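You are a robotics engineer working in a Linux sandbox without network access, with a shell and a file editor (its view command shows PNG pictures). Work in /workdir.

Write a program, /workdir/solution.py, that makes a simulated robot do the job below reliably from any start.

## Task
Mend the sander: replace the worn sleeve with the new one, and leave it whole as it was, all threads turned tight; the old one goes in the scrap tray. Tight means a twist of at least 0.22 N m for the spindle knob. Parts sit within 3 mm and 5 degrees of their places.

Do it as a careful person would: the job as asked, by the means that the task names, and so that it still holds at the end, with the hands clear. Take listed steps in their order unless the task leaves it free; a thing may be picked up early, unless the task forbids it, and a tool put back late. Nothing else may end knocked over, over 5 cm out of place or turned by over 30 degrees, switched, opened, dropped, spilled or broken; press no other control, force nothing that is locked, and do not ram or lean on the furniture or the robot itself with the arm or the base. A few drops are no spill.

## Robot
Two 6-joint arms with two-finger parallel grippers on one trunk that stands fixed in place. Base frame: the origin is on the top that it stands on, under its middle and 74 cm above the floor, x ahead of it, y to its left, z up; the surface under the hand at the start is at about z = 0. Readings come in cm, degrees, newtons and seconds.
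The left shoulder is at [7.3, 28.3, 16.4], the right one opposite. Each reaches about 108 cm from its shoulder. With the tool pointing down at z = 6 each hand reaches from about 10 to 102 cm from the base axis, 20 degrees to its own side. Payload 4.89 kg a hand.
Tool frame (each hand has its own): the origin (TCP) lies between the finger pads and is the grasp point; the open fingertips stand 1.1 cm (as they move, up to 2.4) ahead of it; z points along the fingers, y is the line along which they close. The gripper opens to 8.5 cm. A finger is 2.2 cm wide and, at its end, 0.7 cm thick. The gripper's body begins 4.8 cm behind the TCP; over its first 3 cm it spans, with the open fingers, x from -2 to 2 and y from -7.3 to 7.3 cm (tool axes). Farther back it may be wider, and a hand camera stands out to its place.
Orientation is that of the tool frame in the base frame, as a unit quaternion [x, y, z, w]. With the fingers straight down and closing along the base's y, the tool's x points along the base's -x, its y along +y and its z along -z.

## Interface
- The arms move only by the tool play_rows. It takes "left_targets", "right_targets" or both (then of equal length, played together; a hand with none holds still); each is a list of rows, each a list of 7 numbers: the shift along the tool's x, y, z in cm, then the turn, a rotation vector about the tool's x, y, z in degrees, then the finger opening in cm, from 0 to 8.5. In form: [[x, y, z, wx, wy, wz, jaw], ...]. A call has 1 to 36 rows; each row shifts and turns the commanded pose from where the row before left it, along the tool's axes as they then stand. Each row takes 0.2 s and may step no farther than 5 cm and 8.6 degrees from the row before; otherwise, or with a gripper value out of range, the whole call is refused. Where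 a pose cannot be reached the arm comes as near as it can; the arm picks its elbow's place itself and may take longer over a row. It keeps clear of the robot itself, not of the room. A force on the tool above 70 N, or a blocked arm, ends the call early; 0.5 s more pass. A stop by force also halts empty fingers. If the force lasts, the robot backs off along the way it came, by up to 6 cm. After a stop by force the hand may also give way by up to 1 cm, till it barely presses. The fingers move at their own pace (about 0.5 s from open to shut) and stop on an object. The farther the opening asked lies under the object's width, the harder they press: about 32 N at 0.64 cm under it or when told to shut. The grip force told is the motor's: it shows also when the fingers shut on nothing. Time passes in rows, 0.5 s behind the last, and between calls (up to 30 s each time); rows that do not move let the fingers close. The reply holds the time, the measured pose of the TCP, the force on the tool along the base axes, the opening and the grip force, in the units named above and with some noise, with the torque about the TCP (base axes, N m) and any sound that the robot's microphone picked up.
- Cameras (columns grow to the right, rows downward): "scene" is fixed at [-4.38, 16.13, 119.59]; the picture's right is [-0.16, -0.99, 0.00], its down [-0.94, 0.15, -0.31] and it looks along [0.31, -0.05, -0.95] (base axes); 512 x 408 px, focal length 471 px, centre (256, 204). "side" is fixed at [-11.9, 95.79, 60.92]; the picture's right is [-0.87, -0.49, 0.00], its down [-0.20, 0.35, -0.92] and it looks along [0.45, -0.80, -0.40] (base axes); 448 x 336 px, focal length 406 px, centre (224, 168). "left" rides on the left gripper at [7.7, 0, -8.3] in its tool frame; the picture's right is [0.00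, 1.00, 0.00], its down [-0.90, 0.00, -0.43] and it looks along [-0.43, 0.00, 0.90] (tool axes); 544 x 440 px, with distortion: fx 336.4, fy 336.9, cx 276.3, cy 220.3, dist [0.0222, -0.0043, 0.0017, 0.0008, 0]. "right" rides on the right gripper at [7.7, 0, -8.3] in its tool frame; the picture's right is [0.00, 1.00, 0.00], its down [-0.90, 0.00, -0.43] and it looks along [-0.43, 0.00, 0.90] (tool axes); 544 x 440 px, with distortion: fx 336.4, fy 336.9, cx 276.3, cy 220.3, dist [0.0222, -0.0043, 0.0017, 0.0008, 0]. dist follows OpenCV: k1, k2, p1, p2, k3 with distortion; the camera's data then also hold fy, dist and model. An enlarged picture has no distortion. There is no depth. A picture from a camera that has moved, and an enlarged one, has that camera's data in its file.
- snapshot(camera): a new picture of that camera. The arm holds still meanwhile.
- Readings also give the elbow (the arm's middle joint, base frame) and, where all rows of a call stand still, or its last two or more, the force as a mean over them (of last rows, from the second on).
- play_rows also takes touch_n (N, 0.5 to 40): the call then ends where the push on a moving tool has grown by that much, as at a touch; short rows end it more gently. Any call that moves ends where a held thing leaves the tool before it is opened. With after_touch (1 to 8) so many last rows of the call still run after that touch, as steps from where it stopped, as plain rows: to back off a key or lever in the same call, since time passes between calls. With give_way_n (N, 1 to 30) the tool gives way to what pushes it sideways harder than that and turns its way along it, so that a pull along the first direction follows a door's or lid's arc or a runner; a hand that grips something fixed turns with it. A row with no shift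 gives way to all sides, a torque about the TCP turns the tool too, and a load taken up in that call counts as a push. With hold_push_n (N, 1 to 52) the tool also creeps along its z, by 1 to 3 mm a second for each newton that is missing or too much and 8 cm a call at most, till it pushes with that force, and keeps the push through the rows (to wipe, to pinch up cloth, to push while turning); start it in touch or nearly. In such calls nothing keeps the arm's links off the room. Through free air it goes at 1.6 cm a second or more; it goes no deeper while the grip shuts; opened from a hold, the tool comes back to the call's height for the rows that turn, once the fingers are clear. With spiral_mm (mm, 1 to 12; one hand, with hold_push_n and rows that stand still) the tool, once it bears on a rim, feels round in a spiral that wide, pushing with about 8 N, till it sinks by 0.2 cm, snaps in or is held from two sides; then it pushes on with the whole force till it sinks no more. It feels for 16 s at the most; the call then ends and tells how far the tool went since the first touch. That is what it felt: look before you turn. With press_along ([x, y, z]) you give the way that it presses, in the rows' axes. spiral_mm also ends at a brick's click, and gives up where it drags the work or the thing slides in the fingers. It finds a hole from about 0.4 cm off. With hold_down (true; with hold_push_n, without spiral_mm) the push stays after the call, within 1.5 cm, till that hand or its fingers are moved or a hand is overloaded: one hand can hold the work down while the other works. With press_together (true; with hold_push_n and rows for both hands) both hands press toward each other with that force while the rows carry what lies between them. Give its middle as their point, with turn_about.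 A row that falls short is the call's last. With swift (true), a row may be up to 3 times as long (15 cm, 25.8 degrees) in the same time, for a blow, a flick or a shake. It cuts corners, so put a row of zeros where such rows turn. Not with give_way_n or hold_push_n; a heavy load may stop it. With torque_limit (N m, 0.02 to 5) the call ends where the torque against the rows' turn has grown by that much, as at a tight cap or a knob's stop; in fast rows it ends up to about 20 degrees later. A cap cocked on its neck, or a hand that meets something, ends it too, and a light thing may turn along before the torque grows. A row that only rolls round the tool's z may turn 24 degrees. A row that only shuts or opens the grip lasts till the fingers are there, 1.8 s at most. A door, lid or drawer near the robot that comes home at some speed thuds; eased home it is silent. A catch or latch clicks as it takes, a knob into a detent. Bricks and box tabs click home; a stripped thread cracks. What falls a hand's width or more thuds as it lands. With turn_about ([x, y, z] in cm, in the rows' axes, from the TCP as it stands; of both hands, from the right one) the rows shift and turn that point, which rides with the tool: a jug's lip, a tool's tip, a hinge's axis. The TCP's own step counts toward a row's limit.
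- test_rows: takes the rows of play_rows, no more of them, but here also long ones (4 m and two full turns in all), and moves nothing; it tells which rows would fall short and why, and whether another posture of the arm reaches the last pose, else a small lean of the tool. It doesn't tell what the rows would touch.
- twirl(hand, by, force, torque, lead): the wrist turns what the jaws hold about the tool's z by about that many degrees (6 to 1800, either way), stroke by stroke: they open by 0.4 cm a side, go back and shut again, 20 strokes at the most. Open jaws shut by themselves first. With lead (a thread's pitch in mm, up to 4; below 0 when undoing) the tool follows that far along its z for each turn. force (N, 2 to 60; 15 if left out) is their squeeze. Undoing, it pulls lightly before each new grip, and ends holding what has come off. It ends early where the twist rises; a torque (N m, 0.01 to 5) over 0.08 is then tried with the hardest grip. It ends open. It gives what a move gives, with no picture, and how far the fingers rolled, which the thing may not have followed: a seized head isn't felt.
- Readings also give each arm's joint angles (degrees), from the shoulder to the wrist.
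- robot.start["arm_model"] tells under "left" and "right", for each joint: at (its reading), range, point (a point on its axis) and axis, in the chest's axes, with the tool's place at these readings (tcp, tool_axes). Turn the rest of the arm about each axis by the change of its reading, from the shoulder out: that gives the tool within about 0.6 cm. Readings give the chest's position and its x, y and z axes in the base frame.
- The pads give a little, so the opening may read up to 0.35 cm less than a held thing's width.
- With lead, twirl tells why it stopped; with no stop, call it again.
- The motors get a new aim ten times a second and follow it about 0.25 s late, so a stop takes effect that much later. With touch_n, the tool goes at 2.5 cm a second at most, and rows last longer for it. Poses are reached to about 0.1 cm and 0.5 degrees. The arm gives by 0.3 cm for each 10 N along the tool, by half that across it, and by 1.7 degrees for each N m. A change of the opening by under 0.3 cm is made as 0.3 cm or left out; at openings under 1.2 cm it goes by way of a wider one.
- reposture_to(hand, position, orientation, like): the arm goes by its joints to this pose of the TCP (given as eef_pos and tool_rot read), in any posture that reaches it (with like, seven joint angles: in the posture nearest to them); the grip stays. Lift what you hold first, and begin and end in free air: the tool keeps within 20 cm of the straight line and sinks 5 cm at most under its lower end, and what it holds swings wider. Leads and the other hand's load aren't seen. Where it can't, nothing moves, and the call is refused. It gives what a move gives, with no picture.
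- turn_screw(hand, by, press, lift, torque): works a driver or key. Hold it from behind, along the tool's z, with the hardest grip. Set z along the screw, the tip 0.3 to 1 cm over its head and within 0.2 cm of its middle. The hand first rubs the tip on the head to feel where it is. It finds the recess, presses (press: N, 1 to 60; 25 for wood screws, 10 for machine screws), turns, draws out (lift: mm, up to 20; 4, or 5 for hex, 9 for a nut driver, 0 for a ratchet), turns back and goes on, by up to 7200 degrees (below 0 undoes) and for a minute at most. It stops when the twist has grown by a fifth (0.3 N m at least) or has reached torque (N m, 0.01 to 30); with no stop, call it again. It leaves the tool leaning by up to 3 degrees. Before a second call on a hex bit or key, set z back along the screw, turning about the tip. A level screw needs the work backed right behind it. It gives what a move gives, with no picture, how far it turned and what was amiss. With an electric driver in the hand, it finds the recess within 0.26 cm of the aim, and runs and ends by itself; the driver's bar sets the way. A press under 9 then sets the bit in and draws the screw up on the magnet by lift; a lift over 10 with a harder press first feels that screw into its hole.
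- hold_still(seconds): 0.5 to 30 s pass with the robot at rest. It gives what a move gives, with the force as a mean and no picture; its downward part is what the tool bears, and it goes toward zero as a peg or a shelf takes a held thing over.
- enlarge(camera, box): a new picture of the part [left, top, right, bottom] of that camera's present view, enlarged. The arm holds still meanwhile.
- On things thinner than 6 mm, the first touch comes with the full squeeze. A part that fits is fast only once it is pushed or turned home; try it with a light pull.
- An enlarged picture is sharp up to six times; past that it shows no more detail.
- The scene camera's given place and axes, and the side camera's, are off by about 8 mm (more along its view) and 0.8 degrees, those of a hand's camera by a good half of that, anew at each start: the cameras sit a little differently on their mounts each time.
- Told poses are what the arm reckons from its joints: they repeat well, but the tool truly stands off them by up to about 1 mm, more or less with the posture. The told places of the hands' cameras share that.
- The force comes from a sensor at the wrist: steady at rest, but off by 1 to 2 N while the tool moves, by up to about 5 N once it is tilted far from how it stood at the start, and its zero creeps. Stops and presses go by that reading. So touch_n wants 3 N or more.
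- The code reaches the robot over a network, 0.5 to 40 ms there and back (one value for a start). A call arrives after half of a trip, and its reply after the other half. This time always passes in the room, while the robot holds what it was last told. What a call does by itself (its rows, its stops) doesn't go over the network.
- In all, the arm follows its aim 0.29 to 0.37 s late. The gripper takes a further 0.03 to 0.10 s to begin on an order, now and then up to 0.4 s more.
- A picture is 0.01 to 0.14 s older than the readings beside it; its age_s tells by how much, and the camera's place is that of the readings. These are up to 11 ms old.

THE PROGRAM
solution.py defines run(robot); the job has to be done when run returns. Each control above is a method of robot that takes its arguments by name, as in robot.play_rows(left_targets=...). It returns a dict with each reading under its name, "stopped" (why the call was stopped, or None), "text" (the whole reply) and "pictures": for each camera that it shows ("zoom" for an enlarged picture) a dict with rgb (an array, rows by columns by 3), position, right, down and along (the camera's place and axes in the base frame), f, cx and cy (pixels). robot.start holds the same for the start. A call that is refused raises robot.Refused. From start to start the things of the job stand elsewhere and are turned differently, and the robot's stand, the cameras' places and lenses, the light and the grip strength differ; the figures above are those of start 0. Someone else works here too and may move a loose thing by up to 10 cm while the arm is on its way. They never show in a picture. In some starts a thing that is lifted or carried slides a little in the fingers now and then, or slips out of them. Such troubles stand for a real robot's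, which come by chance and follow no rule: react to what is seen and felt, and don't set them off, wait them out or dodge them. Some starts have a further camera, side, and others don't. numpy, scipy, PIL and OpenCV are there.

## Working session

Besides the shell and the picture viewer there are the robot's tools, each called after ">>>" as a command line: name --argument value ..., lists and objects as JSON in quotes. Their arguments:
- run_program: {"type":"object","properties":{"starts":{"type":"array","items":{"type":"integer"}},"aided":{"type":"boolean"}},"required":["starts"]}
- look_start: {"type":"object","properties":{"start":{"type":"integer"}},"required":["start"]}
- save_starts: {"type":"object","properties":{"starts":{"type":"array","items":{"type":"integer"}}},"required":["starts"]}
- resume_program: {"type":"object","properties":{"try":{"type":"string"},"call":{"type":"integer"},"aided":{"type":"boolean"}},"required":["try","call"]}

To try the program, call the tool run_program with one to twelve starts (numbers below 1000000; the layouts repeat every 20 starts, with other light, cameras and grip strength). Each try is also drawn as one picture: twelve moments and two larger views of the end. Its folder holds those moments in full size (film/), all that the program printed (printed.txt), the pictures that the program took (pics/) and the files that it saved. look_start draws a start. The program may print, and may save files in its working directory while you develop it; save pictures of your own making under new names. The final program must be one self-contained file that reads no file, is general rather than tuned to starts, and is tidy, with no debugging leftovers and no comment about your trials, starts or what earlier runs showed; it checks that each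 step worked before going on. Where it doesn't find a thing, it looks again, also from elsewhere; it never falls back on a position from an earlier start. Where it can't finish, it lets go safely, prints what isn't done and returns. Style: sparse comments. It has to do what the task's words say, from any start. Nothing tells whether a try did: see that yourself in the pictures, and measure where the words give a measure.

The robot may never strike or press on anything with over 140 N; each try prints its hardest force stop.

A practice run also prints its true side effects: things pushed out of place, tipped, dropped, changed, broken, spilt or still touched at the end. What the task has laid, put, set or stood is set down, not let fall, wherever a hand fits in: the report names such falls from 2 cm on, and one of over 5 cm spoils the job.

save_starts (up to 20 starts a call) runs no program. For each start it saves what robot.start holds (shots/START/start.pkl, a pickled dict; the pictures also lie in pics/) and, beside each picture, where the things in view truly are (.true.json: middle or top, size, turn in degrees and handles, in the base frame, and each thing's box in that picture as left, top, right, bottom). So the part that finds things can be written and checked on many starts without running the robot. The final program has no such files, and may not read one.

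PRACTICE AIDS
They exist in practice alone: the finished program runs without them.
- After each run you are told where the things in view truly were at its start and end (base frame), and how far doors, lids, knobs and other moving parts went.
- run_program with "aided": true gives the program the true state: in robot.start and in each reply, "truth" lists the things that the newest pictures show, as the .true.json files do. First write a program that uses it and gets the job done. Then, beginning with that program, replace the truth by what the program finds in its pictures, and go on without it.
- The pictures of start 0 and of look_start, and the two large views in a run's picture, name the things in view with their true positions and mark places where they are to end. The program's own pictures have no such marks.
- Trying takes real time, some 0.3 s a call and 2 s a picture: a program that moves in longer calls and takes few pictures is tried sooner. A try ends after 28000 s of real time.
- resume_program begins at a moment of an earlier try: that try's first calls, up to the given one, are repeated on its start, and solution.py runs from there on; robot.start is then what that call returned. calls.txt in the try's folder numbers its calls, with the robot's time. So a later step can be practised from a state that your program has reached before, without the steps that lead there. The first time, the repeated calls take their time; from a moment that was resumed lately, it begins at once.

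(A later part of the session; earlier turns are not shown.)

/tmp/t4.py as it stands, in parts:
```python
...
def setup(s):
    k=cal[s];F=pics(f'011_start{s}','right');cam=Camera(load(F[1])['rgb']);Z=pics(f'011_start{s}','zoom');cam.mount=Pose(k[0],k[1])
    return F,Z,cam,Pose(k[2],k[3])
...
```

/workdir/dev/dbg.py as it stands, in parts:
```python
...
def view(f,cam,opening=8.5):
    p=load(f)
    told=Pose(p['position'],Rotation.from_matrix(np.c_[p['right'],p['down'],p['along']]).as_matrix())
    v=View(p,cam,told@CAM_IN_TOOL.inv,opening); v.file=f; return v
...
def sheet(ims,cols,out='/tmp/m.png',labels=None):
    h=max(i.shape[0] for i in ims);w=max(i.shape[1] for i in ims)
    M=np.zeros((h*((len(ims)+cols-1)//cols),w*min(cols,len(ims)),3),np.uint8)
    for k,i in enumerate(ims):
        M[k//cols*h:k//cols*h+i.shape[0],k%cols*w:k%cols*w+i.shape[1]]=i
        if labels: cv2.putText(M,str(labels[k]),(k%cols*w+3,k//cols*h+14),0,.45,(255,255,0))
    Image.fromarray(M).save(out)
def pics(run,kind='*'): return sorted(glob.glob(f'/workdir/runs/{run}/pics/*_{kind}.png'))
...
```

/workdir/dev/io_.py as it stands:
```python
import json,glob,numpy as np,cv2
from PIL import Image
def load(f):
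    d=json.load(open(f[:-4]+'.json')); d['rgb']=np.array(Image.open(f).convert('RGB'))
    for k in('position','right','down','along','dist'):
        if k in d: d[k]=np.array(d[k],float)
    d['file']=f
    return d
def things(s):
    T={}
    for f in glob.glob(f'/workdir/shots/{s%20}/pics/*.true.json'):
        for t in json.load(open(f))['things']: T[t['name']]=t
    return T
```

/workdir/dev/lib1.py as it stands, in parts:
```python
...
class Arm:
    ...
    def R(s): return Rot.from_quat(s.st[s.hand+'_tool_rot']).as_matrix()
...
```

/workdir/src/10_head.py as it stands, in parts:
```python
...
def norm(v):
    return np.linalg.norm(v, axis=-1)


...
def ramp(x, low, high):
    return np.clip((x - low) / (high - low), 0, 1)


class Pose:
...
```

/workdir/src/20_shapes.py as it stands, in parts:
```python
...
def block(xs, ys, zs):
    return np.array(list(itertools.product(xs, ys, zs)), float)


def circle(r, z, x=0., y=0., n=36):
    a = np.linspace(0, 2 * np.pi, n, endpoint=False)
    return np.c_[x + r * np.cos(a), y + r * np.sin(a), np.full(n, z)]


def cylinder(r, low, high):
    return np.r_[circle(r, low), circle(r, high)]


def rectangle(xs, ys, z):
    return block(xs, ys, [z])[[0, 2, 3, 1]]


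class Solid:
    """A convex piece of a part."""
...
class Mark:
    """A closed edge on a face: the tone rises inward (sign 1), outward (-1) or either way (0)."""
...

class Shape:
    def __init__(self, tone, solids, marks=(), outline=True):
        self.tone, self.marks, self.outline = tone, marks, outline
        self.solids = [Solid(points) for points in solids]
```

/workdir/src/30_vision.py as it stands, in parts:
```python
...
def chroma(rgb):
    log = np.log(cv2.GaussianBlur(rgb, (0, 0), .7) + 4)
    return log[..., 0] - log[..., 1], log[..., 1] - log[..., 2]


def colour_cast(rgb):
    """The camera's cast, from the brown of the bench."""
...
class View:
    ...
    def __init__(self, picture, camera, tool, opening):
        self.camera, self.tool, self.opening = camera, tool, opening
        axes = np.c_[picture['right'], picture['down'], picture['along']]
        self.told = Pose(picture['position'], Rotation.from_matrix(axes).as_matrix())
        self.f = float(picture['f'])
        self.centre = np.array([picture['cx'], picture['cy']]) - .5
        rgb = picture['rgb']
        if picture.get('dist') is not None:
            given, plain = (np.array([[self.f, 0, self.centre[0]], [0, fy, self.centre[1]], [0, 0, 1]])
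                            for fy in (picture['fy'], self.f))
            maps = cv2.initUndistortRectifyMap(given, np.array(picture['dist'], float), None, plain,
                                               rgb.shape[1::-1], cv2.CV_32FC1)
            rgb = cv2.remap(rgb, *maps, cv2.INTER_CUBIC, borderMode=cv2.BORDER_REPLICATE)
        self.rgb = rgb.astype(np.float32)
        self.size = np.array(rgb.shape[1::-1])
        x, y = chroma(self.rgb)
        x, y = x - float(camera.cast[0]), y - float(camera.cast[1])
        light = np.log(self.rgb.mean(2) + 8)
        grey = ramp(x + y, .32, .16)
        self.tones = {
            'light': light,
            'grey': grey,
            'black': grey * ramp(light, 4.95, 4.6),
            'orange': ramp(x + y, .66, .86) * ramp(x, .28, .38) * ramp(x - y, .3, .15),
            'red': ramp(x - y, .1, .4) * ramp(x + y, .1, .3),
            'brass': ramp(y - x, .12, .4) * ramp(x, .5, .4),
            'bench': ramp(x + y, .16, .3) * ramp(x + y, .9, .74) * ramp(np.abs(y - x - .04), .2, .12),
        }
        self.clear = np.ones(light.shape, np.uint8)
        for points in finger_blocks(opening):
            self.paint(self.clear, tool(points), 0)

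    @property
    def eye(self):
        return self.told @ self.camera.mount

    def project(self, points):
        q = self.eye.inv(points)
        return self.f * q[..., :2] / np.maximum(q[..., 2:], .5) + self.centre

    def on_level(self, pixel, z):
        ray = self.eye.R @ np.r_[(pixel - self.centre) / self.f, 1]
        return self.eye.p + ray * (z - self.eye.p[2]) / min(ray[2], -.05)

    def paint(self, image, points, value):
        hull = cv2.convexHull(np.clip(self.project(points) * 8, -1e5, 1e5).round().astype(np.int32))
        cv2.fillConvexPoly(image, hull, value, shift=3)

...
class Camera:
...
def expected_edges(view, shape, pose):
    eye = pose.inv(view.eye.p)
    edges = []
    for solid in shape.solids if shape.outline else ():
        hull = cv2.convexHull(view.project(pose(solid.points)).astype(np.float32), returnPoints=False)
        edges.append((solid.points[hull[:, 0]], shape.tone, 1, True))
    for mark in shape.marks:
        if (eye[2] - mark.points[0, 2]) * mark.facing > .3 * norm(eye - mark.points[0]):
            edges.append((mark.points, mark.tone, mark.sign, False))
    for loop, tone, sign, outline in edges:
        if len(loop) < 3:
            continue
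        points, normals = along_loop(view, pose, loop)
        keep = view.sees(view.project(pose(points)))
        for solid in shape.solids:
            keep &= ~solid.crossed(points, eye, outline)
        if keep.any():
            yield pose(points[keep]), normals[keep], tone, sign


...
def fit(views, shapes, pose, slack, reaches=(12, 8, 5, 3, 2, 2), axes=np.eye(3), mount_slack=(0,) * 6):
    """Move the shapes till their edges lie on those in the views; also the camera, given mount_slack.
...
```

View /tmp/m.png

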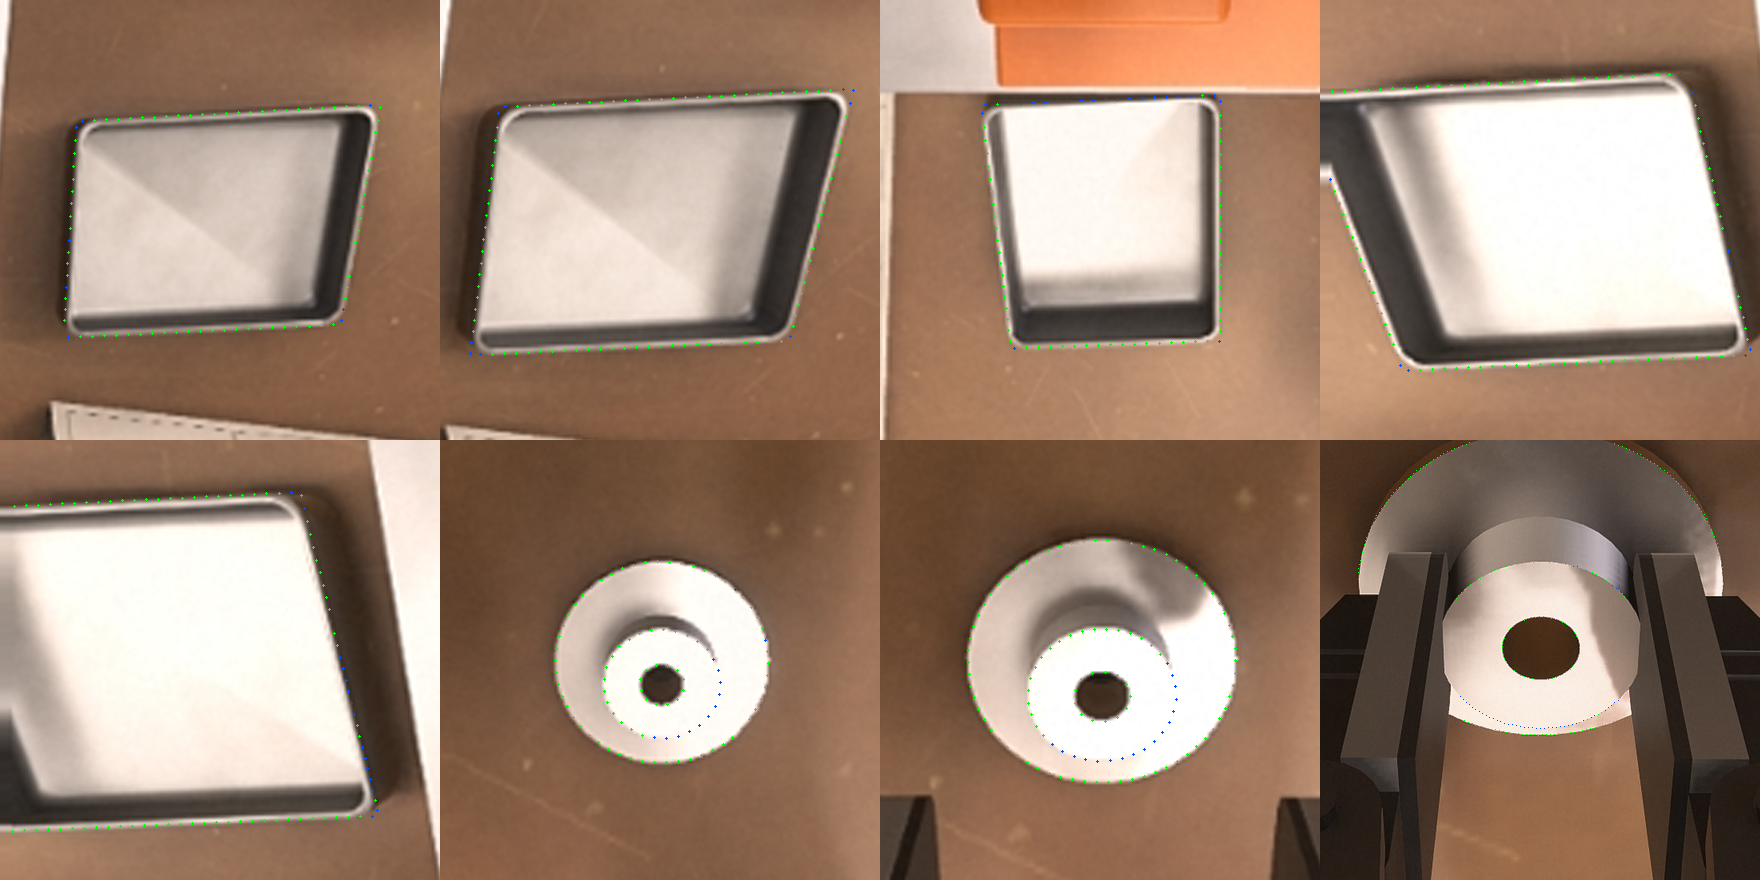

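```bash
cd /workdir; python3 - <<'EOF'
s=open('src/20_shapes.py').read()
s=s[:s.index('class Shape')]+'''class Shape:
    """solids show an outline in the tone, hiders only hide; blob less holes is where the tone shows."""

    def __init__(self, tone, solids=(), hiders=(), marks=(), blob=None, holes=()):
        self.tone, self.marks, self.holes = tone, marks, holes
        self.solids = [Solid(points) for points in solids]
        self.hiders = self.solids + [Solid(points) for points in hiders]
        self.blob = solids if blob is None else blob
        self.points = np.concatenate([*solids, *hiders, *self.blob])
        self.middle = (self.points.min(0) + self.points.max(0)) / 2


# The sander's frame: origin on the bench under the spindle, x toward the guard's pins.
TABLE_TOP, SLEEVE_SEAT, WASHER_SEAT, KNOB_SEAT, SPINDLE_TIP = 11.2, 11.4, 19., 20.4, 22.3
TABLE_X, TABLE_Y = (-9.95, 11.42), (-11.95, 11.95)
TABLE = Shape('grey', marks=[Mark(rectangle(TABLE_X, TABLE_Y, 11.1), 'grey', 1)],
              blob=[block(TABLE_X, TABLE_Y, [10.2, 11.1])])
RING = Shape('red', hiders=[cylinder(2.4, TABLE_TOP, 19.4), cylinder(1.8, 19.4, 22.8)],
             marks=[Mark(circle(4, 11.22), 'red', 1)], blob=[circle(4.4, TABLE_TOP)])


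def guard_shape(z=0., holes=True):
    side = (-3.585, 3.585)
    pieces = [block((4, 7.8), side, (0, .8)), block((4, 4.37), side, (0, 12.9)),
              block((.42, 4.37), (3.3, 3.585), (0, 12.9)), block((.42, 4.37), (-3.585, -3.3), (0, 12.9)),
              block((-2.38, 4.37), side, (12.85, 13.15)), block((.15, 4.3), (-.88, .88), (13.15, 15.57))]
    marks = [Mark(circle(.457, z + .8, 6.25, y), 'light', 0) for y in (-2.2, 2.2) if holes]
    return Shape('orange', [piece + z * UP for piece in pieces], marks=marks)


def knob_shape(z=0.):
    body = [cylinder(1.6, z + 1.3, z + 2.35), cylinder(1, z, z + 1.3)]
    marks = [Mark(circle(.661, z + 2.45), 'brass', 1), Mark(circle(.412, z + 2.45), 'light', -1)]
    return Shape('black', hiders=body, marks=marks, blob=body, holes=[circle(.66, z + 2.45)])


def sleeve_shape(tone, z=0.):
    marks = [Mark(circle(2.14, z + 7.6), 'light', 1), Mark(circle(1.935, z + 7.6), 'light', -1)]
    return Shape(tone, [cylinder(2.14, z, z + 7.3)], [cylinder(2.2, z + 7.3, z + 7.58)], marks,
                 blob=[cylinder(2.14, z, z + 7.6)], holes=[circle(2.14, z + 7.6), circle(2.14, z)[::-1]])


WASHER = Shape('grey', hiders=[cylinder(1.2, .3, 1.4), cylinder(2.3, 0, .28)],
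               blob=[circle(2.3, .3), cylinder(1.2, .3, 1.4)],
               marks=[Mark(circle(2.31, .3), 'grey', 1), Mark(circle(1.208, 1.4), 'light', 0),
                      Mark(circle(.456, 1.4), 'light', -1)])
TRAY_RIM = rectangle((-5.5, 5.5), (-7.55, 7.55), 2.85)
TRAY = Shape('grey', hiders=[block((-5.4, 5.4), (-7.4, 7.4), (0, .4))], marks=[Mark(TRAY_RIM, 'grey', 1)],
             blob=[TRAY_RIM])
'''
open('src/20_shapes.py','w').write(s)
s=open('src/30_vision.py').read()
s=s.replace("for solid in shape.solids if shape.outline else ():","for solid in shape.solids:")
s=s.replace("""        for solid in shape.solids:
            keep &=""","""        for solid in shape.hiders:
            keep &=""")
s=s.replace('''    @property
    def eye(self):
        return self.told @ self.camera.mount
''','''    @property
    def eye(self):
        if self.mount is not self.camera.mount:
            self.mount, self.placed = self.camera.mount, self.told @ self.camera.mount
        return self.placed
''').replace("self.camera, self.tool, self.opening = camera, tool, opening","self.camera, self.tool, self.mount = camera, tool, None")
s+='''

def resting(shape, R, xy, level):
    """The pose in which the shape, turned by R, has its middle over xy and rests on that level."""
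    return Pose(at(xy - (R @ shape.middle)[:2], level - (shape.points @ R[2]).min()), R)


def drawn(view, shape, pose):
    image = np.zeros_like(view.clear)
    for points in shape.blob:
        view.paint(image, pose(points), 1)
    for loop in shape.holes:
        a, b, c = pose(loop[:3])
        if np.cross(b - a, c - b) @ (view.eye.p - a) > 0:
            view.paint(image, pose(loop), 0)
    return image


def centroid(image):
    m = cv2.moments(image, True)
    return np.array([m['m10'], m['m01']]) / max(m['m00'], 1), m['m00']


def match_blob(view, shape, blob, visible, R, level):
    """Lay the resting shape over a patch of its tone; gives the overlap, the pose and their ratio of sizes."""
    centre, area = centroid(blob)
    height = resting(shape, R, np.zeros(2), level)(shape.middle)[2]
    aim = centre
    for _ in range(3):
        pose = resting(shape, R, view.on_level(aim, height)[:2], level)
        whole = drawn(view, shape, pose)
        image = whole & visible
        middle, size = centroid(image)
        if not .25 * area < size < 4 * area:
            return 0, pose, size / area
        aim = aim + centre - middle
    shared = cv2.countNonZero(image & blob)
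    return shared / (area + size - shared) * min(1, 1.5 * size / cv2.countNonZero(whole)), pose, size / area


def sightings(view, shape, turns, level, visible):
    """Poses at which the shape may rest on that level, with their overlap; a few for each patch."""
    mask = (view.tones[shape.tone] > .5).astype(np.uint8) & visible
    mask = cv2.morphologyEx(mask, cv2.MORPH_CLOSE, np.ones((3, 3), np.uint8))
    mask = cv2.morphologyEx(mask, cv2.MORPH_OPEN, cv2.getStructuringElement(cv2.MORPH_ELLIPSE, (5, 5)))
    count, labels, stats, _ = cv2.connectedComponentsWithStats(mask)
    found = []
    for k in range(1, count):
        if stats[k, cv2.CC_STAT_AREA] < 60:
            continue
        blob = (labels == k).astype(np.uint8)
        if not .15 < match_blob(view, shape, blob, visible, turns[0], level)[2] < 6:
            continue
        matches = sorted((match_blob(view, shape, blob, visible, R, level)[:2] for R in turns), key=lambda m: -m[0])
        found += [m for m in matches[:4] if m[0] > max(.45, matches[0][0] - .12)]
    return found
'''
open('src/30_vision.py','w').write(s)
EOF
cat > /tmp/t6.py <<'EOF'
exec(open('/tmp/t4.py').read().split("def make")[0])
import time
def turns(rests,n): return [rot('z',y)@rot(*r) for r in rests for y in (np.arange(n)*360/n if r[1] or n==24 else [0])]
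P={'guard':(guard_shape(),turns([('y',0),('y',103),('y',-78),('x',90),('x',-90)],24)),'knob':(knob_shape(),turns([('y',0)],1)),'washer':(WASHER,turns([('y',0)],1)),
 'new':(sleeve_shape('red'),turns([('y',0),('y',90)],18)),'tray':(TRAY,[rot('z',y) for y in range(0,180,15)])}
def test(f,cam,names,op=8.5,sander=None,level=0):
    v=view(f,cam,op);vis=v.clear.copy()
    if sander is not None: v.paint(vis,sander(TABLE.blob[0]*[1.05,1.05,1]),0)
    ims=[]
    for n in names:
        sh,T=P[n];t=time.time();S=sightings(v,sh,T,level,vis);R=[]
        for iou,p in S:
            q,sup=fit([v],[sh],p,(1,1,.05,1,1,10));R.append((iou*sup,iou,sup,q))
        R.sort(key=lambda r:-r[0])
        print(f[-28:],n,'%.1fs'%(time.time()-t),[(round(r[1],2),round(float(r[2]),2),r[3].p.round(1).tolist(),round(r[3].yaw),round(r[3].tilt)) for r in R[:3]])
for s in (1,5):
    F,Z,cam,S=setup(s);print(S.p,things(s)['new sleeve']['centre'],things(s)['scrap']['top'])
    test(F[1],cam,['guard'],level=11.2)
    for i in (1,2,5): test(F[i],cam,['new','tray','knob','washer'],sander=S)
    test(F[26],cam,['new'],sander=S);test(F[34],cam,['washer','knob'],sander=S);test(F[40],cam,['washer','knob'],sander=S);test(F[47],cam,['guard'],sander=S)
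    L=pics(f'011_start{s}','left');test(L[1],Camera(load(L[0])['rgb']),['guard','knob','washer','new','tray'],sander=S)
f='/workdir/runs/011_start0/pics/052_right.png';test(f,Camera(load(f)['rgb']),['guard'])
f='/workdir/runs/012_start0/pics/041_right.png';test(f,Camera(load(f)['rgb']),['new'])
EOF
python3 /tmp/t6.py
```

```text
[28.178 -3.96   0.   ] [38.7, -21.4, 3.8] [30.2, 21.0, 0.4]
11_start1/pics/003_right.png guard 0.2s [(0.96, 0.97, [28.1, -3.9, 11.2], 0, 0)]
11_start1/pics/003_right.png new 0.0s [(0.73, 0.9, [38.5, -21.3, 0.0], 1, 0)]
11_start1/pics/003_right.png tray 0.1s [(0.95, 0.87, [30.2, 21.2, -0.0], 3, 0), (0.74, 0.42, [14.0, 36.7, 0.0], 136, 0), (0.75, 0.4, [14.8, 38.0, 0.0], 148, 0)]
11_start1/pics/003_right.png knob 0.0s []
11_start1/pics/003_right.png washer 0.0s [(0.61, 0.05, [16.9, 36.6, 0.0], 0, 0)]
11_start1/pics/006_right.png new 0.0s [(0.77, 0.91, [38.6, -21.4, -0.0], 0, 0)]
11_start1/pics/006_right.png tray 0.1s [(0.82, 0.68, [51.1, 16.4, -0.0], 83, 0), (0.79, 0.67, [51.1, 16.4, -0.0], 82, 0), (0.76, 0.11, [50.9, 17.3, 0.0], 105, 0)]
11_start1/pics/006_right.png knob 0.0s [(0.56, 0.29, [28.0, -14.6, 0.0], 0, 0), (0.49, 0.0, [48.6, -38.0, 0.0], 0, 0)]
11_start1/pics/006_right.png washer 0.0s []
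11_start1/pics/013_right.png new 0.0s []
11_start1/pics/013_right.png tray 0.1s [(0.85, 0.81, [30.3, 21.0, -0.0], 3, 0), (0.93, 0.71, [30.3, 21.2, -0.0], 3, 0), (0.75, 0.28, [-1.3, 0.8, 0.0], 80, 0)]
11_start1/pics/013_right.png knob 0.0s []
11_start1/pics/013_right.png washer 0.0s [(0.59, 0.18, [-12.0, 26.0, 0.0], 0, 0)]
11_start1/pics/175_right.png new 0.0s [(0.86, 0.98, [38.6, -21.4, 0.0], -1, 0)]
11_start1/pics/208_right.png washer 0.0s [(0.9, 0.87, [57.3, -24.0, 0.0], -1, 0), (0.49, 0.0, [36.2, -11.8, 0.0], 0, 0)]
11_start1/pics/208_right.png knob 0.0s [(0.65, 0.0, [36.8, -12.6, 0.0], 0, 0)]
11_start1/pics/240_right.png washer 0.0s [(0.61, 0.25, [33.1, -31.4, 0.0], -1, 0)]
11_start1/pics/240_right.png knob 0.0s [(0.7, 1.0, [33.6, -32.4, -0.0], 0, 0)]
11_start1/pics/301_right.png guard 0.3s [(0.76, 0.45, [57.0, -11.2, 7.8], -180, 103), (0.75, 0.25, [57.5, -9.4, 7.8], -166, 103), (0.74, 0.25, [57.0, -9.6, -0.3], 16, 78)]
011_start1/pics/137_left.png guard 0.3s [(0.87, 0.75, [50.7, -9.6, 0.0], 0, 0), (0.83, 0.62, [50.5, -9.9, -0.0], 4, 0), (0.82, 0.35, [50.1, -9.1, -0.0], -14, 0)]
011_start1/pics/137_left.png knob 0.0s [(0.48, 0.0, [48.3, -37.3, 0.0], 0, 0), (0.55, 0.0, [55.5, -23.9, 0.0], 0, 0)]
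011_start1/pics/137_left.png washer 0.0s [(0.9, 0.96, [56.9, -23.6, 0.0], 0, 0), (0.48, 0.33, [49.1, -38.4, 0.0], 0, 0)]
011_start1/pics/137_left.png new 0.0s [(0.86, 0.91, [38.3, -21.1, 0.0], 0, 0)]
011_start1/pics/137_left.png tray 0.1s [(0.95, 0.93, [29.8, 21.5, -0.0], 3, 1), (0.84, 0.9, [29.8, 21.5, 0.0], 3, 0), (0.73, 0.67, [65.2, -52.6, 0.0], 17, 0)]
[28.243 -9.002  0.   ] [38.8, -45.2, 3.8] [30.2, 16.0, 0.4]
11_start5/pics/004_right.png guard 0.2s [(0.95, 0.96, [28.2, -8.9, 11.2], 0, 0)]
11_start5/pics/004_right.png new 0.1s [(0.88, 1.0, [38.8, -45.0, 0.0], 0, 0), (0.81, 0.22, [36.4, -40.6, 2.2], -59, 90), (0.79, 0.13, [39.2, -47.9, 2.2], 101, 90)]
11_start5/pics/004_right.png tray 0.1s [(0.9, 0.87, [30.2, 16.2, 0.0], 3, 0), (0.84, 0.88, [30.2, 16.2, 0.0], 3, 0), (0.78, 0.35, [14.5, 37.8, 0.0], 149, 0)]
11_start5/pics/004_right.png knob 0.0s [(0.46, 0.0, [48.9, -42.5, 0.0], 0, 0)]
11_start5/pics/004_right.png washer 0.0s [(0.45, 0.34, [49.6, -43.5, 0.0], 0, 0), (0.58, 0.18, [65.7, -55.9, -0.0], 0, 0), (0.52, 0.08, [16.7, 36.7, 0.0], 0, 0)]
11_start5/pics/006_right.png new 0.0s [(0.86, 0.98, [38.8, -45.2, 0.0], 0, 0)]
11_start5/pics/006_right.png tray 0.1s [(0.94, 0.39, [30.4, 13.4, 0.0], 2, 0), (0.48, 0.27, [65.5, -59.1, 0.0], 14, 0), (0.88, 0.14, [30.6, 13.2, -0.0], 169, 0)]
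11_start5/pics/006_right.png knob 0.0s [(0.56, 0.3, [66.9, -66.5, -0.0], 0, 0), (0.48, 0.02, [48.9, -43.0, 0.0], 0, 0)]
11_start5/pics/006_right.png washer 0.0s []
11_start5/pics/014_right.png new 0.0s []
11_start5/pics/014_right.png tray 0.1s [(0.96, 0.81, [30.2, 16.2, -0.0], 3, 0), (0.87, 0.81, [30.2, 16.2, -0.0], 3, 0), (0.79, 0.27, [-1.9, 1.0, -0.0], 75, 0)]
11_start5/pics/014_right.png knob 0.0s []
11_start5/pics/014_right.png washer 0.0s []
11_start5/pics/130_right.png new 0.0s []
11_start5/pics/199_right.png washer 0.0s [(0.45, 0.17, [15.4, 33.3, 0.0], 0, 0)]
11_start5/pics/199_right.png knob 0.0s [(0.5, 0.21, [26.2, 23.4, 0.0], 0, 0), (0.46, 0.03, [59.9, 14.0, -0.0], 0, 0)]
11_start5/pics/231_right.png washer 0.0s []
11_start5/pics/231_right.png knob 0.0s [(0.52, 0.17, [26.2, 23.3, 0.0], 0, 0)]
11_start5/pics/291_right.png guard 0.3s [(0.7, 0.33, [52.7, -12.4, -0.3], 169, 78), (0.72, 0.29, [53.9, -18.9, 3.6], -82, 90), (0.7, 0.26, [65.4, -19.3, 3.6], 92, 90)]
011_start5/pics/137_left.png guard 0.3s [(0.9, 0.86, [51.3, -15.0, -0.0], 0, 0), (0.83, 0.86, [51.4, -15.1, -0.0], 1, 0), (0.82, 0.45, [50.8, -14.6, 0.0], -12, 0)]
011_start5/pics/137_left.png knob 0.0s [(0.5, 1.0, [33.7, -29.3, 0.0], 0, 0), (0.68, 0.56, [56.7, -28.4, 0.0], 0, 0), (0.48, 0.0, [48.9, -42.8, -0.0], 0, 0)]
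011_start5/pics/137_left.png washer 0.0s [(0.9, 0.92, [57.5, -28.9, 0.0], 0, 0), (0.48, 0.32, [49.8, -43.9, 0.0], 0, 0)]
011_start5/pics/137_left.png new 0.0s [(0.95, 0.99, [38.9, -45.2, -0.0], 1, 0)]
011_start5/pics/137_left.png tray 0.1s [(0.95, 0.81, [30.6, 16.0, -0.0], 3, 0), (0.83, 0.86, [30.6, 16.0, -0.0], 3, 0), (0.7, 0.64, [66.1, -58.3, 0.0], 15, 0)]
11_start0/pics/052_right.png guard 0.2s []
12_start0/pics/041_right.png new 0.1s [(0.47, 0.24, [17.3, 15.5, 2.2], -75, 90), (0.48, 0.21, [17.1, 14.9, 2.2], -61, 90), (0.47, 0.19, [18.9, 7.7, 2.2], 101, 90)]
```

```bash
cd /workdir; cat > /tmp/t7.py <<'EOF'
exec(open('/workdir/dev/dbg.py').read())
def tonepic(v):
    t=v.tones;im=np.zeros_like(v.rgb)
    for k,c in (('bench',(60,40,20)),('grey',(120,120,120)),('black',(-120,-120,60)),('orange',(255,160,0)),('red',(255,0,0)),('brass',(0,255,0))): im+=t[k][...,None]*np.array(c,np.float32)
    return np.clip(im,0,255).astype(np.uint8)
if __name__=='__main__':
  ims=[]
  for r,n in (('011_start1','301_right'),('011_start0','052_right'),('012_start0','041_right'),('011_start1','168_left'),('011_start1','240_right'),('011_start5','291_right')):
    cam=Camera(load(f'/workdir/runs/{r}/pics/000_{n[4:]}.png')['rgb']);v=view(f'/workdir/runs/{r}/pics/{n}.png',cam);print(cam.cast,colour_cast(v.rgb),v.eye.p)
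    ims+=[v.rgb.clip(0,255).astype(np.uint8),tonepic(v)]
  sheet(ims,4)
EOF
python3 /tmp/t7.py
```

```text
[0.137 0.088] [0.12  0.038] [61.39 -9.99 34.16]
[0.091 0.039] [ 0.073 -0.014] [ 23.9  -21.71  48.14]
[0.091 0.039] [ 0.054 -0.006] [ 31.95 -25.87  38.33]
[0.065 0.064] [0.07  0.034] [30.06 28.65 40.74]
[0.137 0.088] [0.119 0.038] [ 33.5  -40.25  21.62]
[ 0.064 -0.005] [0.078 0.015] [20.58 -9.67 42.3 ]
```

View /tmp/m.png

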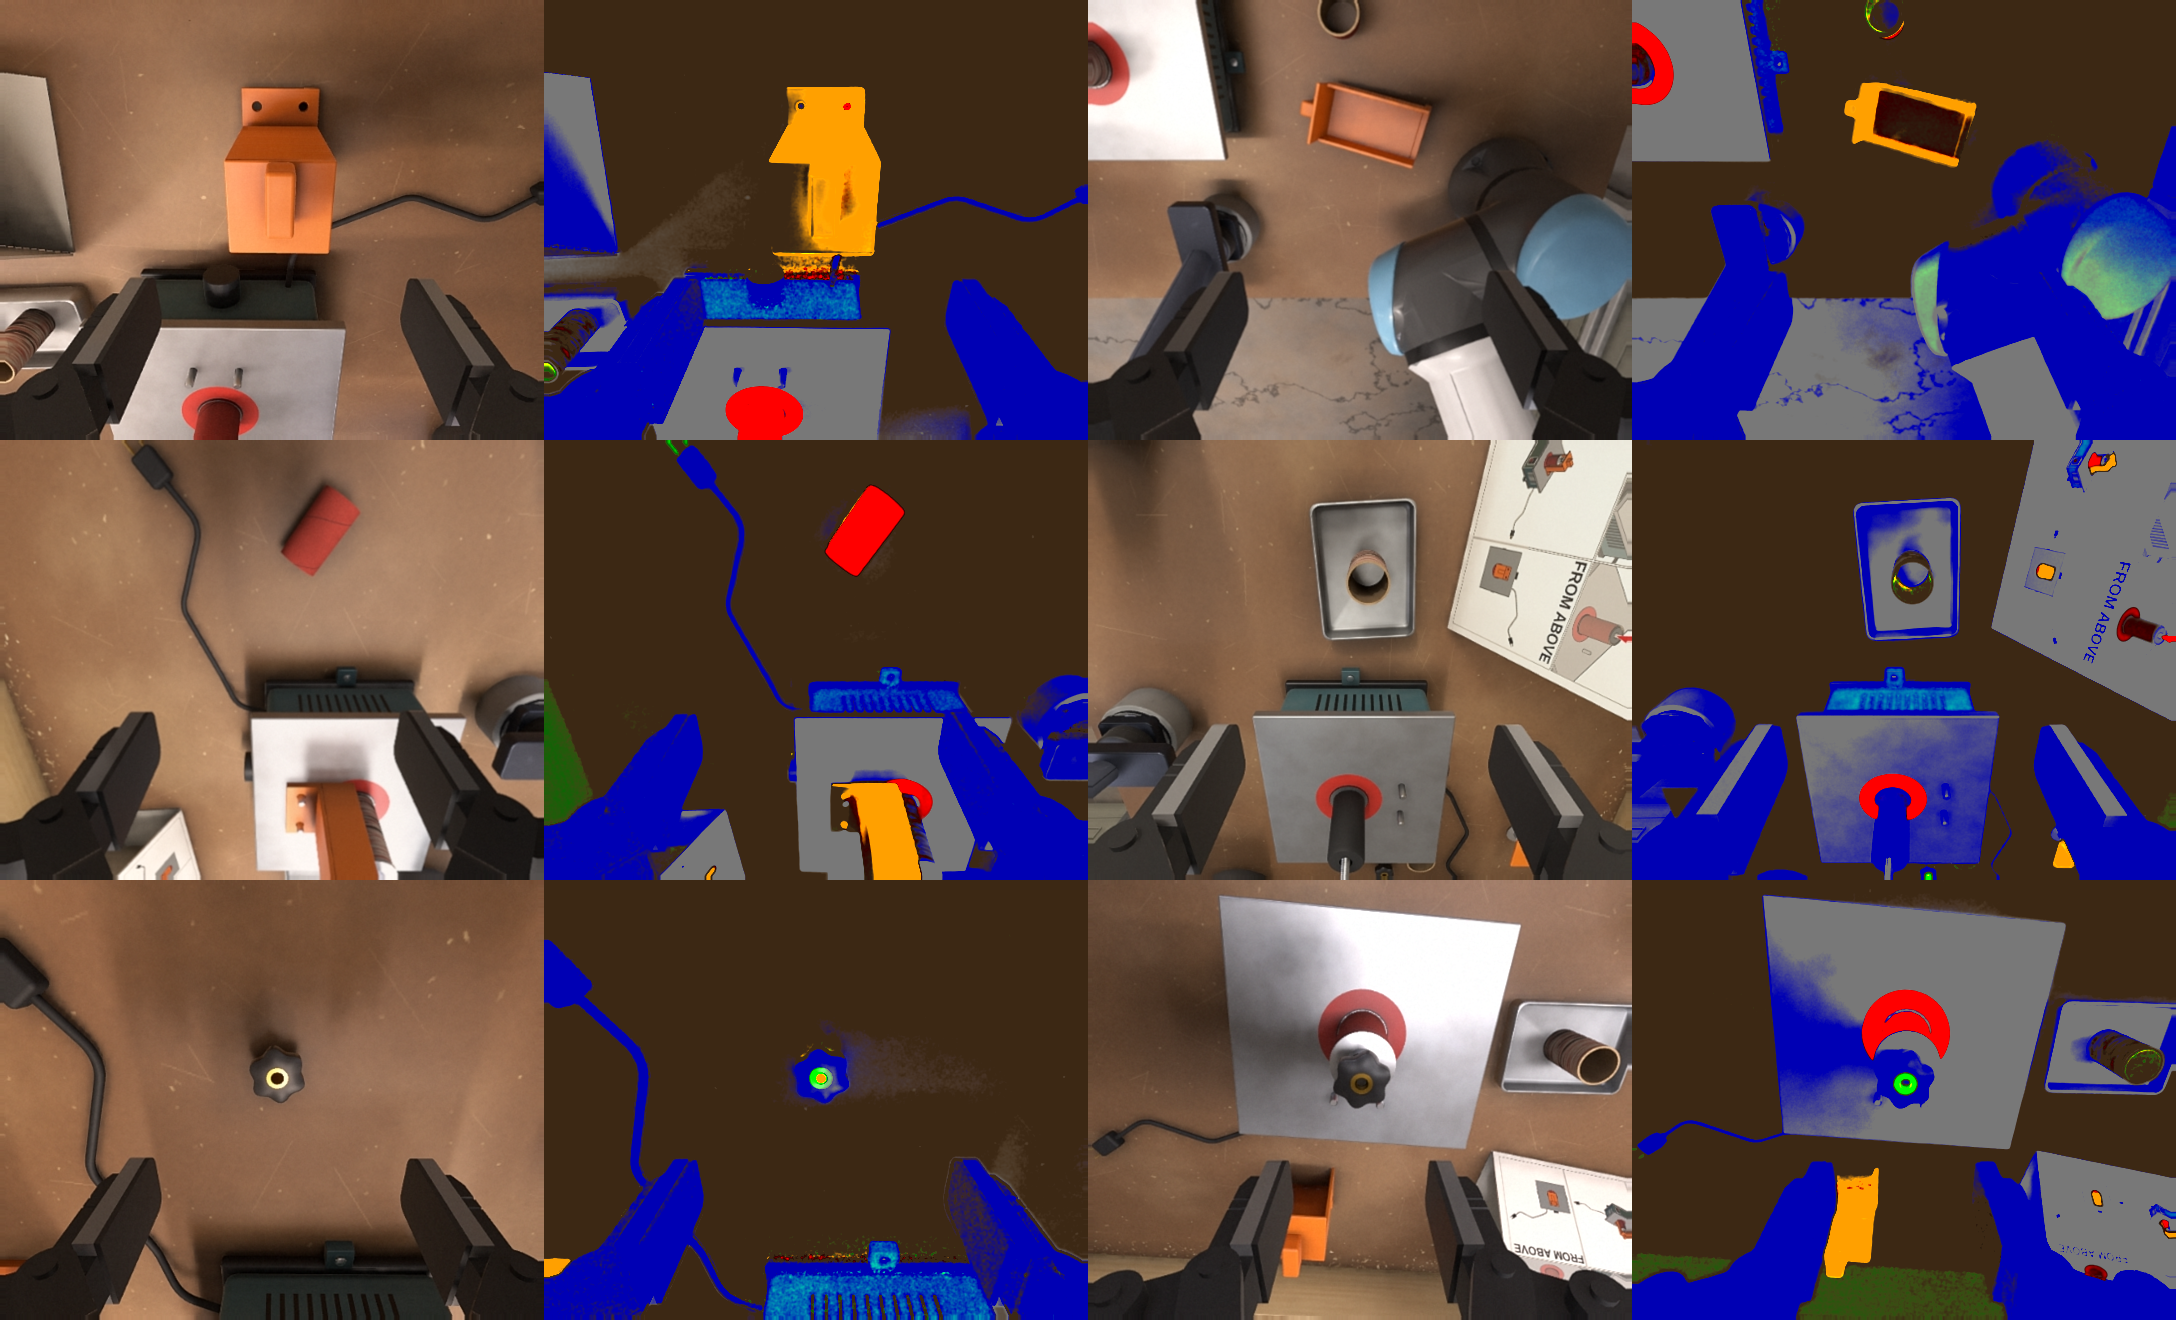

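```bash
cd /workdir; cat > /tmp/t8.py <<'EOF'
exec(open('/tmp/t4.py').read().split("def make")[0])
G=guard_shape()
data=[]
def add(v,pose,known):
    m=drawn(v,G,pose)&v.clear
    inner=cv2.erode(m,np.ones((9,9),np.uint8))>0;outer=(cv2.dilate(m,np.ones((15,15),np.uint8))==0)&(v.clear>0)
    x,y=chroma(v.rgb);x=x-v.camera.cast[0];y=y-v.camera.cast[1];L=np.log(cv2.GaussianBlur(v.rgb,(0,0),.7)[...,0]+4)
    b=outer&(v.tones['bench']>.3)
    b=cv2.erode(b.astype(np.uint8),np.ones((5,5),np.uint8))>0
    ref=np.percentile(L[v.tones['bench']>.5],75)
    data.append((np.c_[x[inner],y[inner],L[inner],L[inner]-ref],np.c_[x[b],y[b],L[b],L[b]-ref]))
for s in (1,2,3,5,9):
    F,Z,cam,S=setup(s)
    for f in F[:9]: add(view(f,cam,8.5 if f!=F[8] else 4.5),S@Pose([0,0,11.2]),0)
    if s in(1,3):
        v=view(F[49],cam,1.7);p,_=fit([v],[G],Pose(at(v.tool.p-[2.2,0,0],0)),(.3,.3,.1,0,0,1));add(v,p,0);add(view(F[47],cam),p,0);add(view(F[48],cam,4.5),p,0)
for s in range(20):
    f=f'/workdir/shots/{s}/pics/000_right.png';v=view(f,Camera(load(f)['rgb']));p=Pose(at(things(s)['worn sleeve']['centre'],11.2))
    add(v,p,0)
f='/workdir/runs/011_start0/pics/052_right.png';v=view(f,Camera(load('/workdir/runs/011_start0/pics/000_right.png')['rgb']));x,y=chroma(v.rgb);print(v.rgb[125,280],v.rgb[190,250],v.rgb[60,350])
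g=np.concatenate([d[0] for d in data]);b=np.concatenate([d[1] for d in data])
ims=[]
for fx,fy,rx,ry in ((lambda a:a[:,0]+a[:,1],lambda a:a[:,2],(0,2),(3,5.7)),(lambda a:a[:,0]+a[:,1],lambda a:a[:,3],(0,2),(-1.5,1.5)),(lambda a:a[:,0],lambda a:a[:,3],(0,1),(-1.5,1.5))):
    im=np.zeros((300,300,3))
    for a,ch in((g,0),(b,1)): im[...,ch]=np.clip(np.log1p(np.histogram2d(fy(a),fx(a),300,[ry,rx])[0])/6,0,1)*255
    im=cv2.resize(im[::-1].astype(np.uint8),(600,600),interpolation=cv2.INTER_NEAREST)
    for k in range(1,10): cv2.line(im,(60*k,0),(60*k,600),(60,60,120));cv2.line(im,(0,60*k),(600,60*k),(60,60,120))
    ims.append(im)
sheet(ims,3)
EOF
python3 /tmp/t8.py
```

```text
[217. 134.  99.] [149. 112.  86.] [111.  81.  61.]
```

View /tmp/m.png

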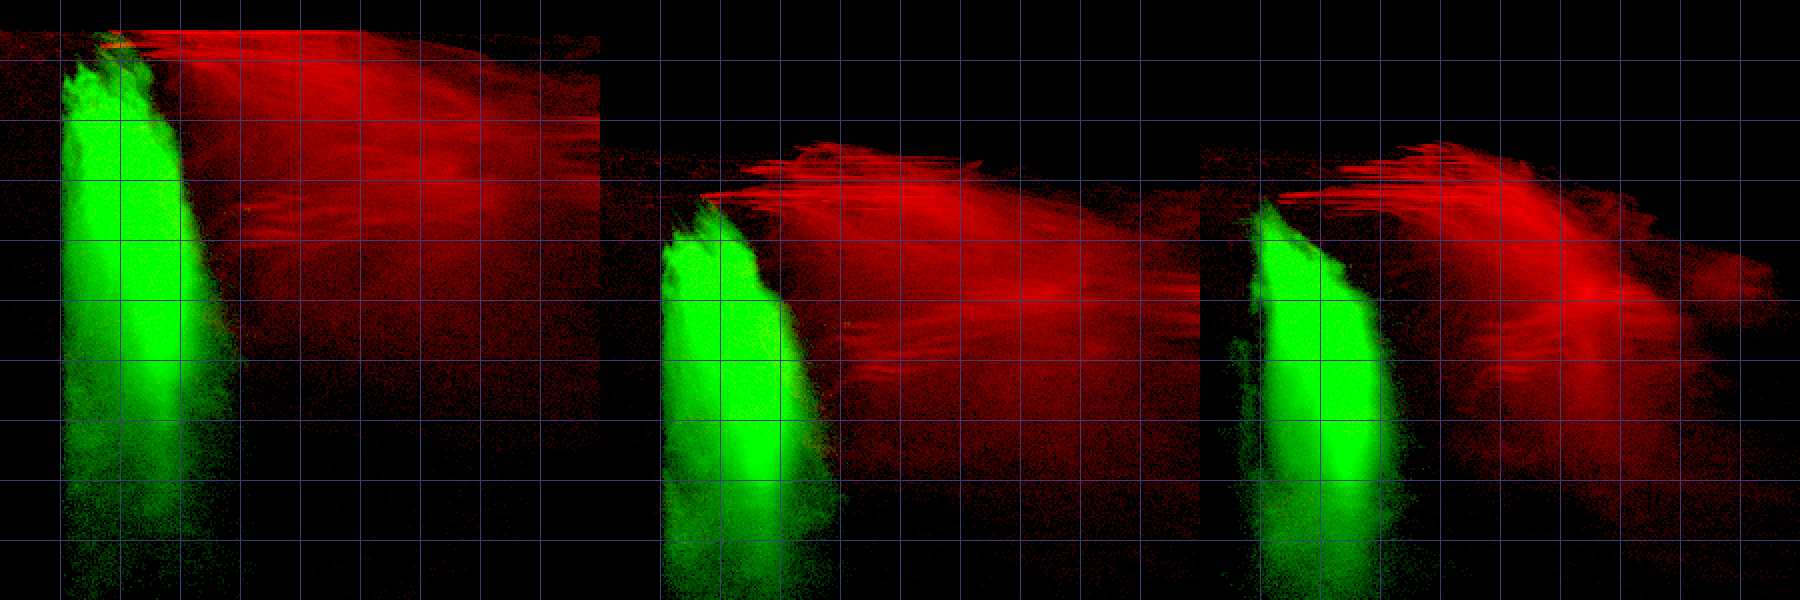

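```bash
cd /workdir; python3 - <<'EOF'
s=open('src/30_vision.py').read()
a=s.index("        light = np.log");b=s.index("        self.clear = np.ones")
s=s[:a]+'''        light = np.log(self.rgb.mean(2) + 8)
        grey = ramp(x + y, .27, .12)
        # Glare pales the guard, so the brighter a spot is, the less colour it needs to count as orange.
        vivid = ramp(x + y + .23 * np.log(self.rgb[..., 0] + 4), 1.73, 1.89)
        self.tones = {
            'light': light,
            'grey': grey,
            'black': grey * ramp(light, 5.1, 4.7),
            'orange': vivid * ramp(x, .12, .2) * ramp(x - y, .34, .2),
            'red': ramp(x - y, .1, .4) * ramp(x + y, .1, .3),
            'brass': ramp(y - x, .12, .4) * ramp(x, .5, .4) * ramp(x + y, .1, .3),
            'bench': (1 - grey) * (1 - vivid) * ramp(np.abs(y - x - .03), .18, .11),
        }
'''+s[b:]
s=s.replace('''        if stats[k, cv2.CC_STAT_AREA] < 60:
            continue
        blob = (labels == k).astype(np.uint8)
        if not .15 < match_blob(view, shape, blob, visible, turns[0], level)[2] < 6:
            continue
        matches = sorted((match_blob(view, shape, blob, visible, R, level)[:2] for R in turns), key=lambda m: -m[0])
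''','''        span = norm(np.ptp(shape.points, axis=0)) * view.f / view.eye.inv(view.on_level(centres[k], level + 2))[2]
        if not max(50, .03 * span ** 2) < stats[k, cv2.CC_STAT_AREA] < 2 * span ** 2:
            continue
        blob = (labels == k).astype(np.uint8)
        matches = sorted((match_blob(view, shape, blob, visible, R, level) for R in turns), key=lambda m: -m[0])
''').replace("count, labels, stats, _ =","count, labels, stats, centres =")
s=s.replace("gives the overlap, the pose and their ratio of sizes.","gives the overlap and the pose.").replace("return 0, pose, size / area","return 0, pose").replace(", pose, size / area",", pose")
open('src/30_vision.py','w').write(s)
EOF
python3 /tmp/t6.py | cut -c1-210 | grep -v "\[\]$"
```

```text
[28.178 -3.96   0.   ] [38.7, -21.4, 3.8] [30.2, 21.0, 0.4]
11_start1/pics/003_right.png guard 0.2s [(0.96, 0.96, [28.1, -3.9, 11.2], 0, 0)]
11_start1/pics/003_right.png new 0.1s [(0.73, 0.9, [38.5, -21.3, 0.0], 1, 0)]
11_start1/pics/003_right.png tray 0.1s [(0.96, 0.86, [30.2, 21.2, -0.0], 3, 0), (0.69, 0.45, [65.5, -55.5, -0.0], 43, 0), (0.74, 0.42, [14.0, 36.7, 0.0], 136, 0)]
11_start1/pics/003_right.png knob 0.0s [(0.49, 0.2, [47.1, 34.0, -0.0], 0, 0)]
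11_start1/pics/003_right.png washer 0.0s [(0.62, 0.05, [16.9, 36.6, 0.0], 0, 0)]
11_start1/pics/006_right.png new 0.0s [(0.77, 0.91, [38.6, -21.4, -0.0], 0, 0)]
11_start1/pics/006_right.png tray 0.1s [(0.76, 0.38, [49.3, 16.5, 0.0], 83, 0), (0.75, 0.38, [49.4, 16.5, 0.0], 83, 0), (0.77, 0.17, [49.5, 16.3, 0.0], 59, 0)]
11_start1/pics/006_right.png knob 0.0s [(0.54, 0.26, [28.1, -14.6, 0.0], 0, 0), (0.45, 0.0, [48.7, -38.1, 0.0], 0, 0)]
11_start1/pics/006_right.png washer 0.0s [(0.61, 0.07, [57.9, 24.3, -0.0], 0, 0)]
11_start1/pics/013_right.png tray 0.1s [(0.96, 0.81, [30.3, 20.9, -0.0], 3, 0), (0.86, 0.81, [30.3, 20.9, -0.0], 3, 0), (0.68, 0.39, [-1.3, -0.9, -0.0], 119, 0)]
11_start1/pics/013_right.png washer 0.0s [(0.59, 0.1, [-12.0, 26.1, 0.0], 0, 0)]
11_start1/pics/175_right.png new 0.0s [(0.86, 0.98, [38.6, -21.4, 0.0], -1, 0)]
11_start1/pics/208_right.png washer 0.0s [(0.93, 0.88, [57.3, -24.0, 0.0], -1, 0), (0.79, 0.09, [44.9, 0.1, -0.0], 0, 0), (0.49, 0.0, [36.2, -11.8, 0.0], 0, 0)]
11_start1/pics/208_right.png knob 0.0s [(0.65, 0.0, [36.8, -12.6, 0.0], 0, 0)]
11_start1/pics/240_right.png washer 0.0s [(0.53, 0.21, [33.1, -31.4, 0.0], 0, 0)]
11_start1/pics/240_right.png knob 0.0s [(0.78, 0.67, [33.6, -32.5, -0.0], 0, 0)]
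11_start1/pics/301_right.png guard 0.2s [(0.97, 0.99, [51.0, -9.9, 0.0], 0, 0)]
011_start1/pics/137_left.png guard 0.3s [(0.88, 0.87, [50.6, -9.6, 0.0], 1, 0), (0.85, 0.74, [50.6, -9.8, 0.0], 3, 0), (0.82, 0.46, [50.1, -9.2, 0.0], -12, 0)]
011_start1/pics/137_left.png knob 0.0s [(0.68, 0.55, [56.0, -23.1, 0.0], 0, 0), (0.46, 0.14, [45.3, 24.4, -0.0], 0, 0), (0.46, 0.0, [48.3, -37.3, 0.0], 0, 0)]
011_start1/pics/137_left.png washer 0.0s [(0.88, 0.96, [56.9, -23.6, 0.0], 0, 0), (0.46, 0.35, [49.1, -38.4, 0.0], 0, 0)]
011_start1/pics/137_left.png new 0.1s [(0.86, 0.91, [38.3, -21.1, 0.0], 0, 0), (0.62, 0.33, [61.3, 42.9, 2.2], 39, 90), (0.62, 0.16, [67.1, 47.6, 2.2], -139, 90)]
011_start1/pics/137_left.png tray 0.1s [(0.95, 0.92, [29.9, 21.4, -0.0], 3, 1), (0.84, 0.94, [29.9, 21.4, -0.0], 3, 1), (0.73, 0.67, [65.3, -52.6, 0.0], 17, 0)]
[28.243 -9.002  0.   ] [38.8, -45.2, 3.8] [30.2, 16.0, 0.4]
11_start5/pics/004_right.png guard 0.2s [(0.96, 0.92, [28.2, -8.9, 11.2], 0, 0)]
11_start5/pics/004_right.png new 0.1s [(0.88, 1.0, [38.8, -45.0, 0.0], 0, 0), (0.81, 0.22, [36.4, -40.6, 2.2], -59, 90), (0.79, 0.13, [39.2, -47.9, 2.2], 101, 90)]
11_start5/pics/004_right.png tray 0.1s [(0.94, 0.81, [30.2, 16.3, -0.0], 3, 0), (0.84, 0.82, [30.2, 16.3, -0.0], 3, 0), (0.78, 0.35, [13.8, 36.7, 0.0], 136, 0)]
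11_start5/pics/004_right.png washer 0.0s [(0.58, 0.17, [65.6, -55.9, -0.0], 0, 0), (0.53, 0.08, [16.7, 36.8, 0.0], 0, 0)]
11_start5/pics/006_right.png new 0.0s [(0.86, 0.98, [38.8, -45.2, 0.0], 0, 0)]
11_start5/pics/006_right.png tray 0.1s [(0.94, 0.39, [30.4, 13.4, 0.0], 2, 0), (0.87, 0.27, [30.6, 13.2, -0.0], 170, 0), (0.93, 0.17, [30.0, 13.6, -0.0], 12, 0)]
11_start5/pics/006_right.png knob 0.0s [(0.56, 0.34, [66.8, -66.3, -0.0], 0, 0)]
11_start5/pics/014_right.png tray 0.2s [(0.96, 0.76, [30.2, 16.3, -0.0], 3, 0), (0.86, 0.73, [30.2, 16.2, -0.0], 3, 0), (0.78, 0.44, [9.2, 42.2, -0.0], 162, 0)]
11_start5/pics/199_right.png washer 0.0s [(0.51, 0.07, [-3.3, 7.1, 0.0], 0, 0)]
11_start5/pics/199_right.png knob 0.0s [(0.51, 0.21, [26.2, 23.3, 0.0], 0, 0)]
11_start5/pics/231_right.png washer 0.0s [(0.48, 0.05, [-3.3, 7.1, 0.0], 0, 0)]
11_start5/pics/231_right.png knob 0.0s [(0.48, 0.21, [26.0, 23.3, 0.0], 0, 0)]
11_start5/pics/291_right.png guard 0.3s [(0.7, 0.34, [52.9, -12.5, -0.3], 169, 78), (0.7, 0.28, [66.4, -14.9, 7.8], 180, 103), (0.7, 0.26, [53.8, -18.9, 3.6], -47, 90)]
011_start5/pics/137_left.png guard 0.3s [(0.93, 0.97, [51.3, -15.0, -0.0], 0, 0), (0.85, 0.96, [51.3, -15.1, -0.0], 0, 0), (0.84, 0.74, [51.2, -14.8, 0.0], -4, 0)]
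011_start5/pics/137_left.png knob 0.0s [(0.47, 1.0, [33.7, -29.3, 0.0], 0, 0), (0.69, 0.53, [56.7, -28.4, 0.0], 0, 0), (0.46, 0.29, [53.3, 21.3, 0.0], 0, 0)]
011_start5/pics/137_left.png washer 0.0s [(0.88, 0.94, [57.5, -28.9, 0.0], 0, 0), (0.47, 0.32, [49.8, -43.9, 0.0], 0, 0)]
011_start5/pics/137_left.png new 0.0s [(0.95, 0.99, [38.9, -45.2, -0.0], 1, 0)]
011_start5/pics/137_left.png tray 0.1s [(0.95, 0.73, [30.6, 16.0, -0.0], 3, 0), (0.84, 0.74, [30.6, 16.0, -0.0], 3, 0), (0.7, 0.64, [66.1, -58.3, 0.0], 16, 0)]
11_start0/pics/052_right.png guard 0.3s [(0.91, 0.92, [15.0, -28.6, 7.8], 78, 103), (0.84, 0.73, [17.4, -17.1, -0.3], 77, 78), (0.85, 0.52, [18.0, -15.7, 7.8], -104, 103)]
12_start0/pics/041_right.png new 0.1s [(0.91, 1.0, [25.6, -25.9, 2.2], 55, 90), (0.91, 0.98, [29.9, -19.8, 2.2], -125, 90), (0.8, 0.69, [30.2, -20.0, 2.2], -130, 90)]
```

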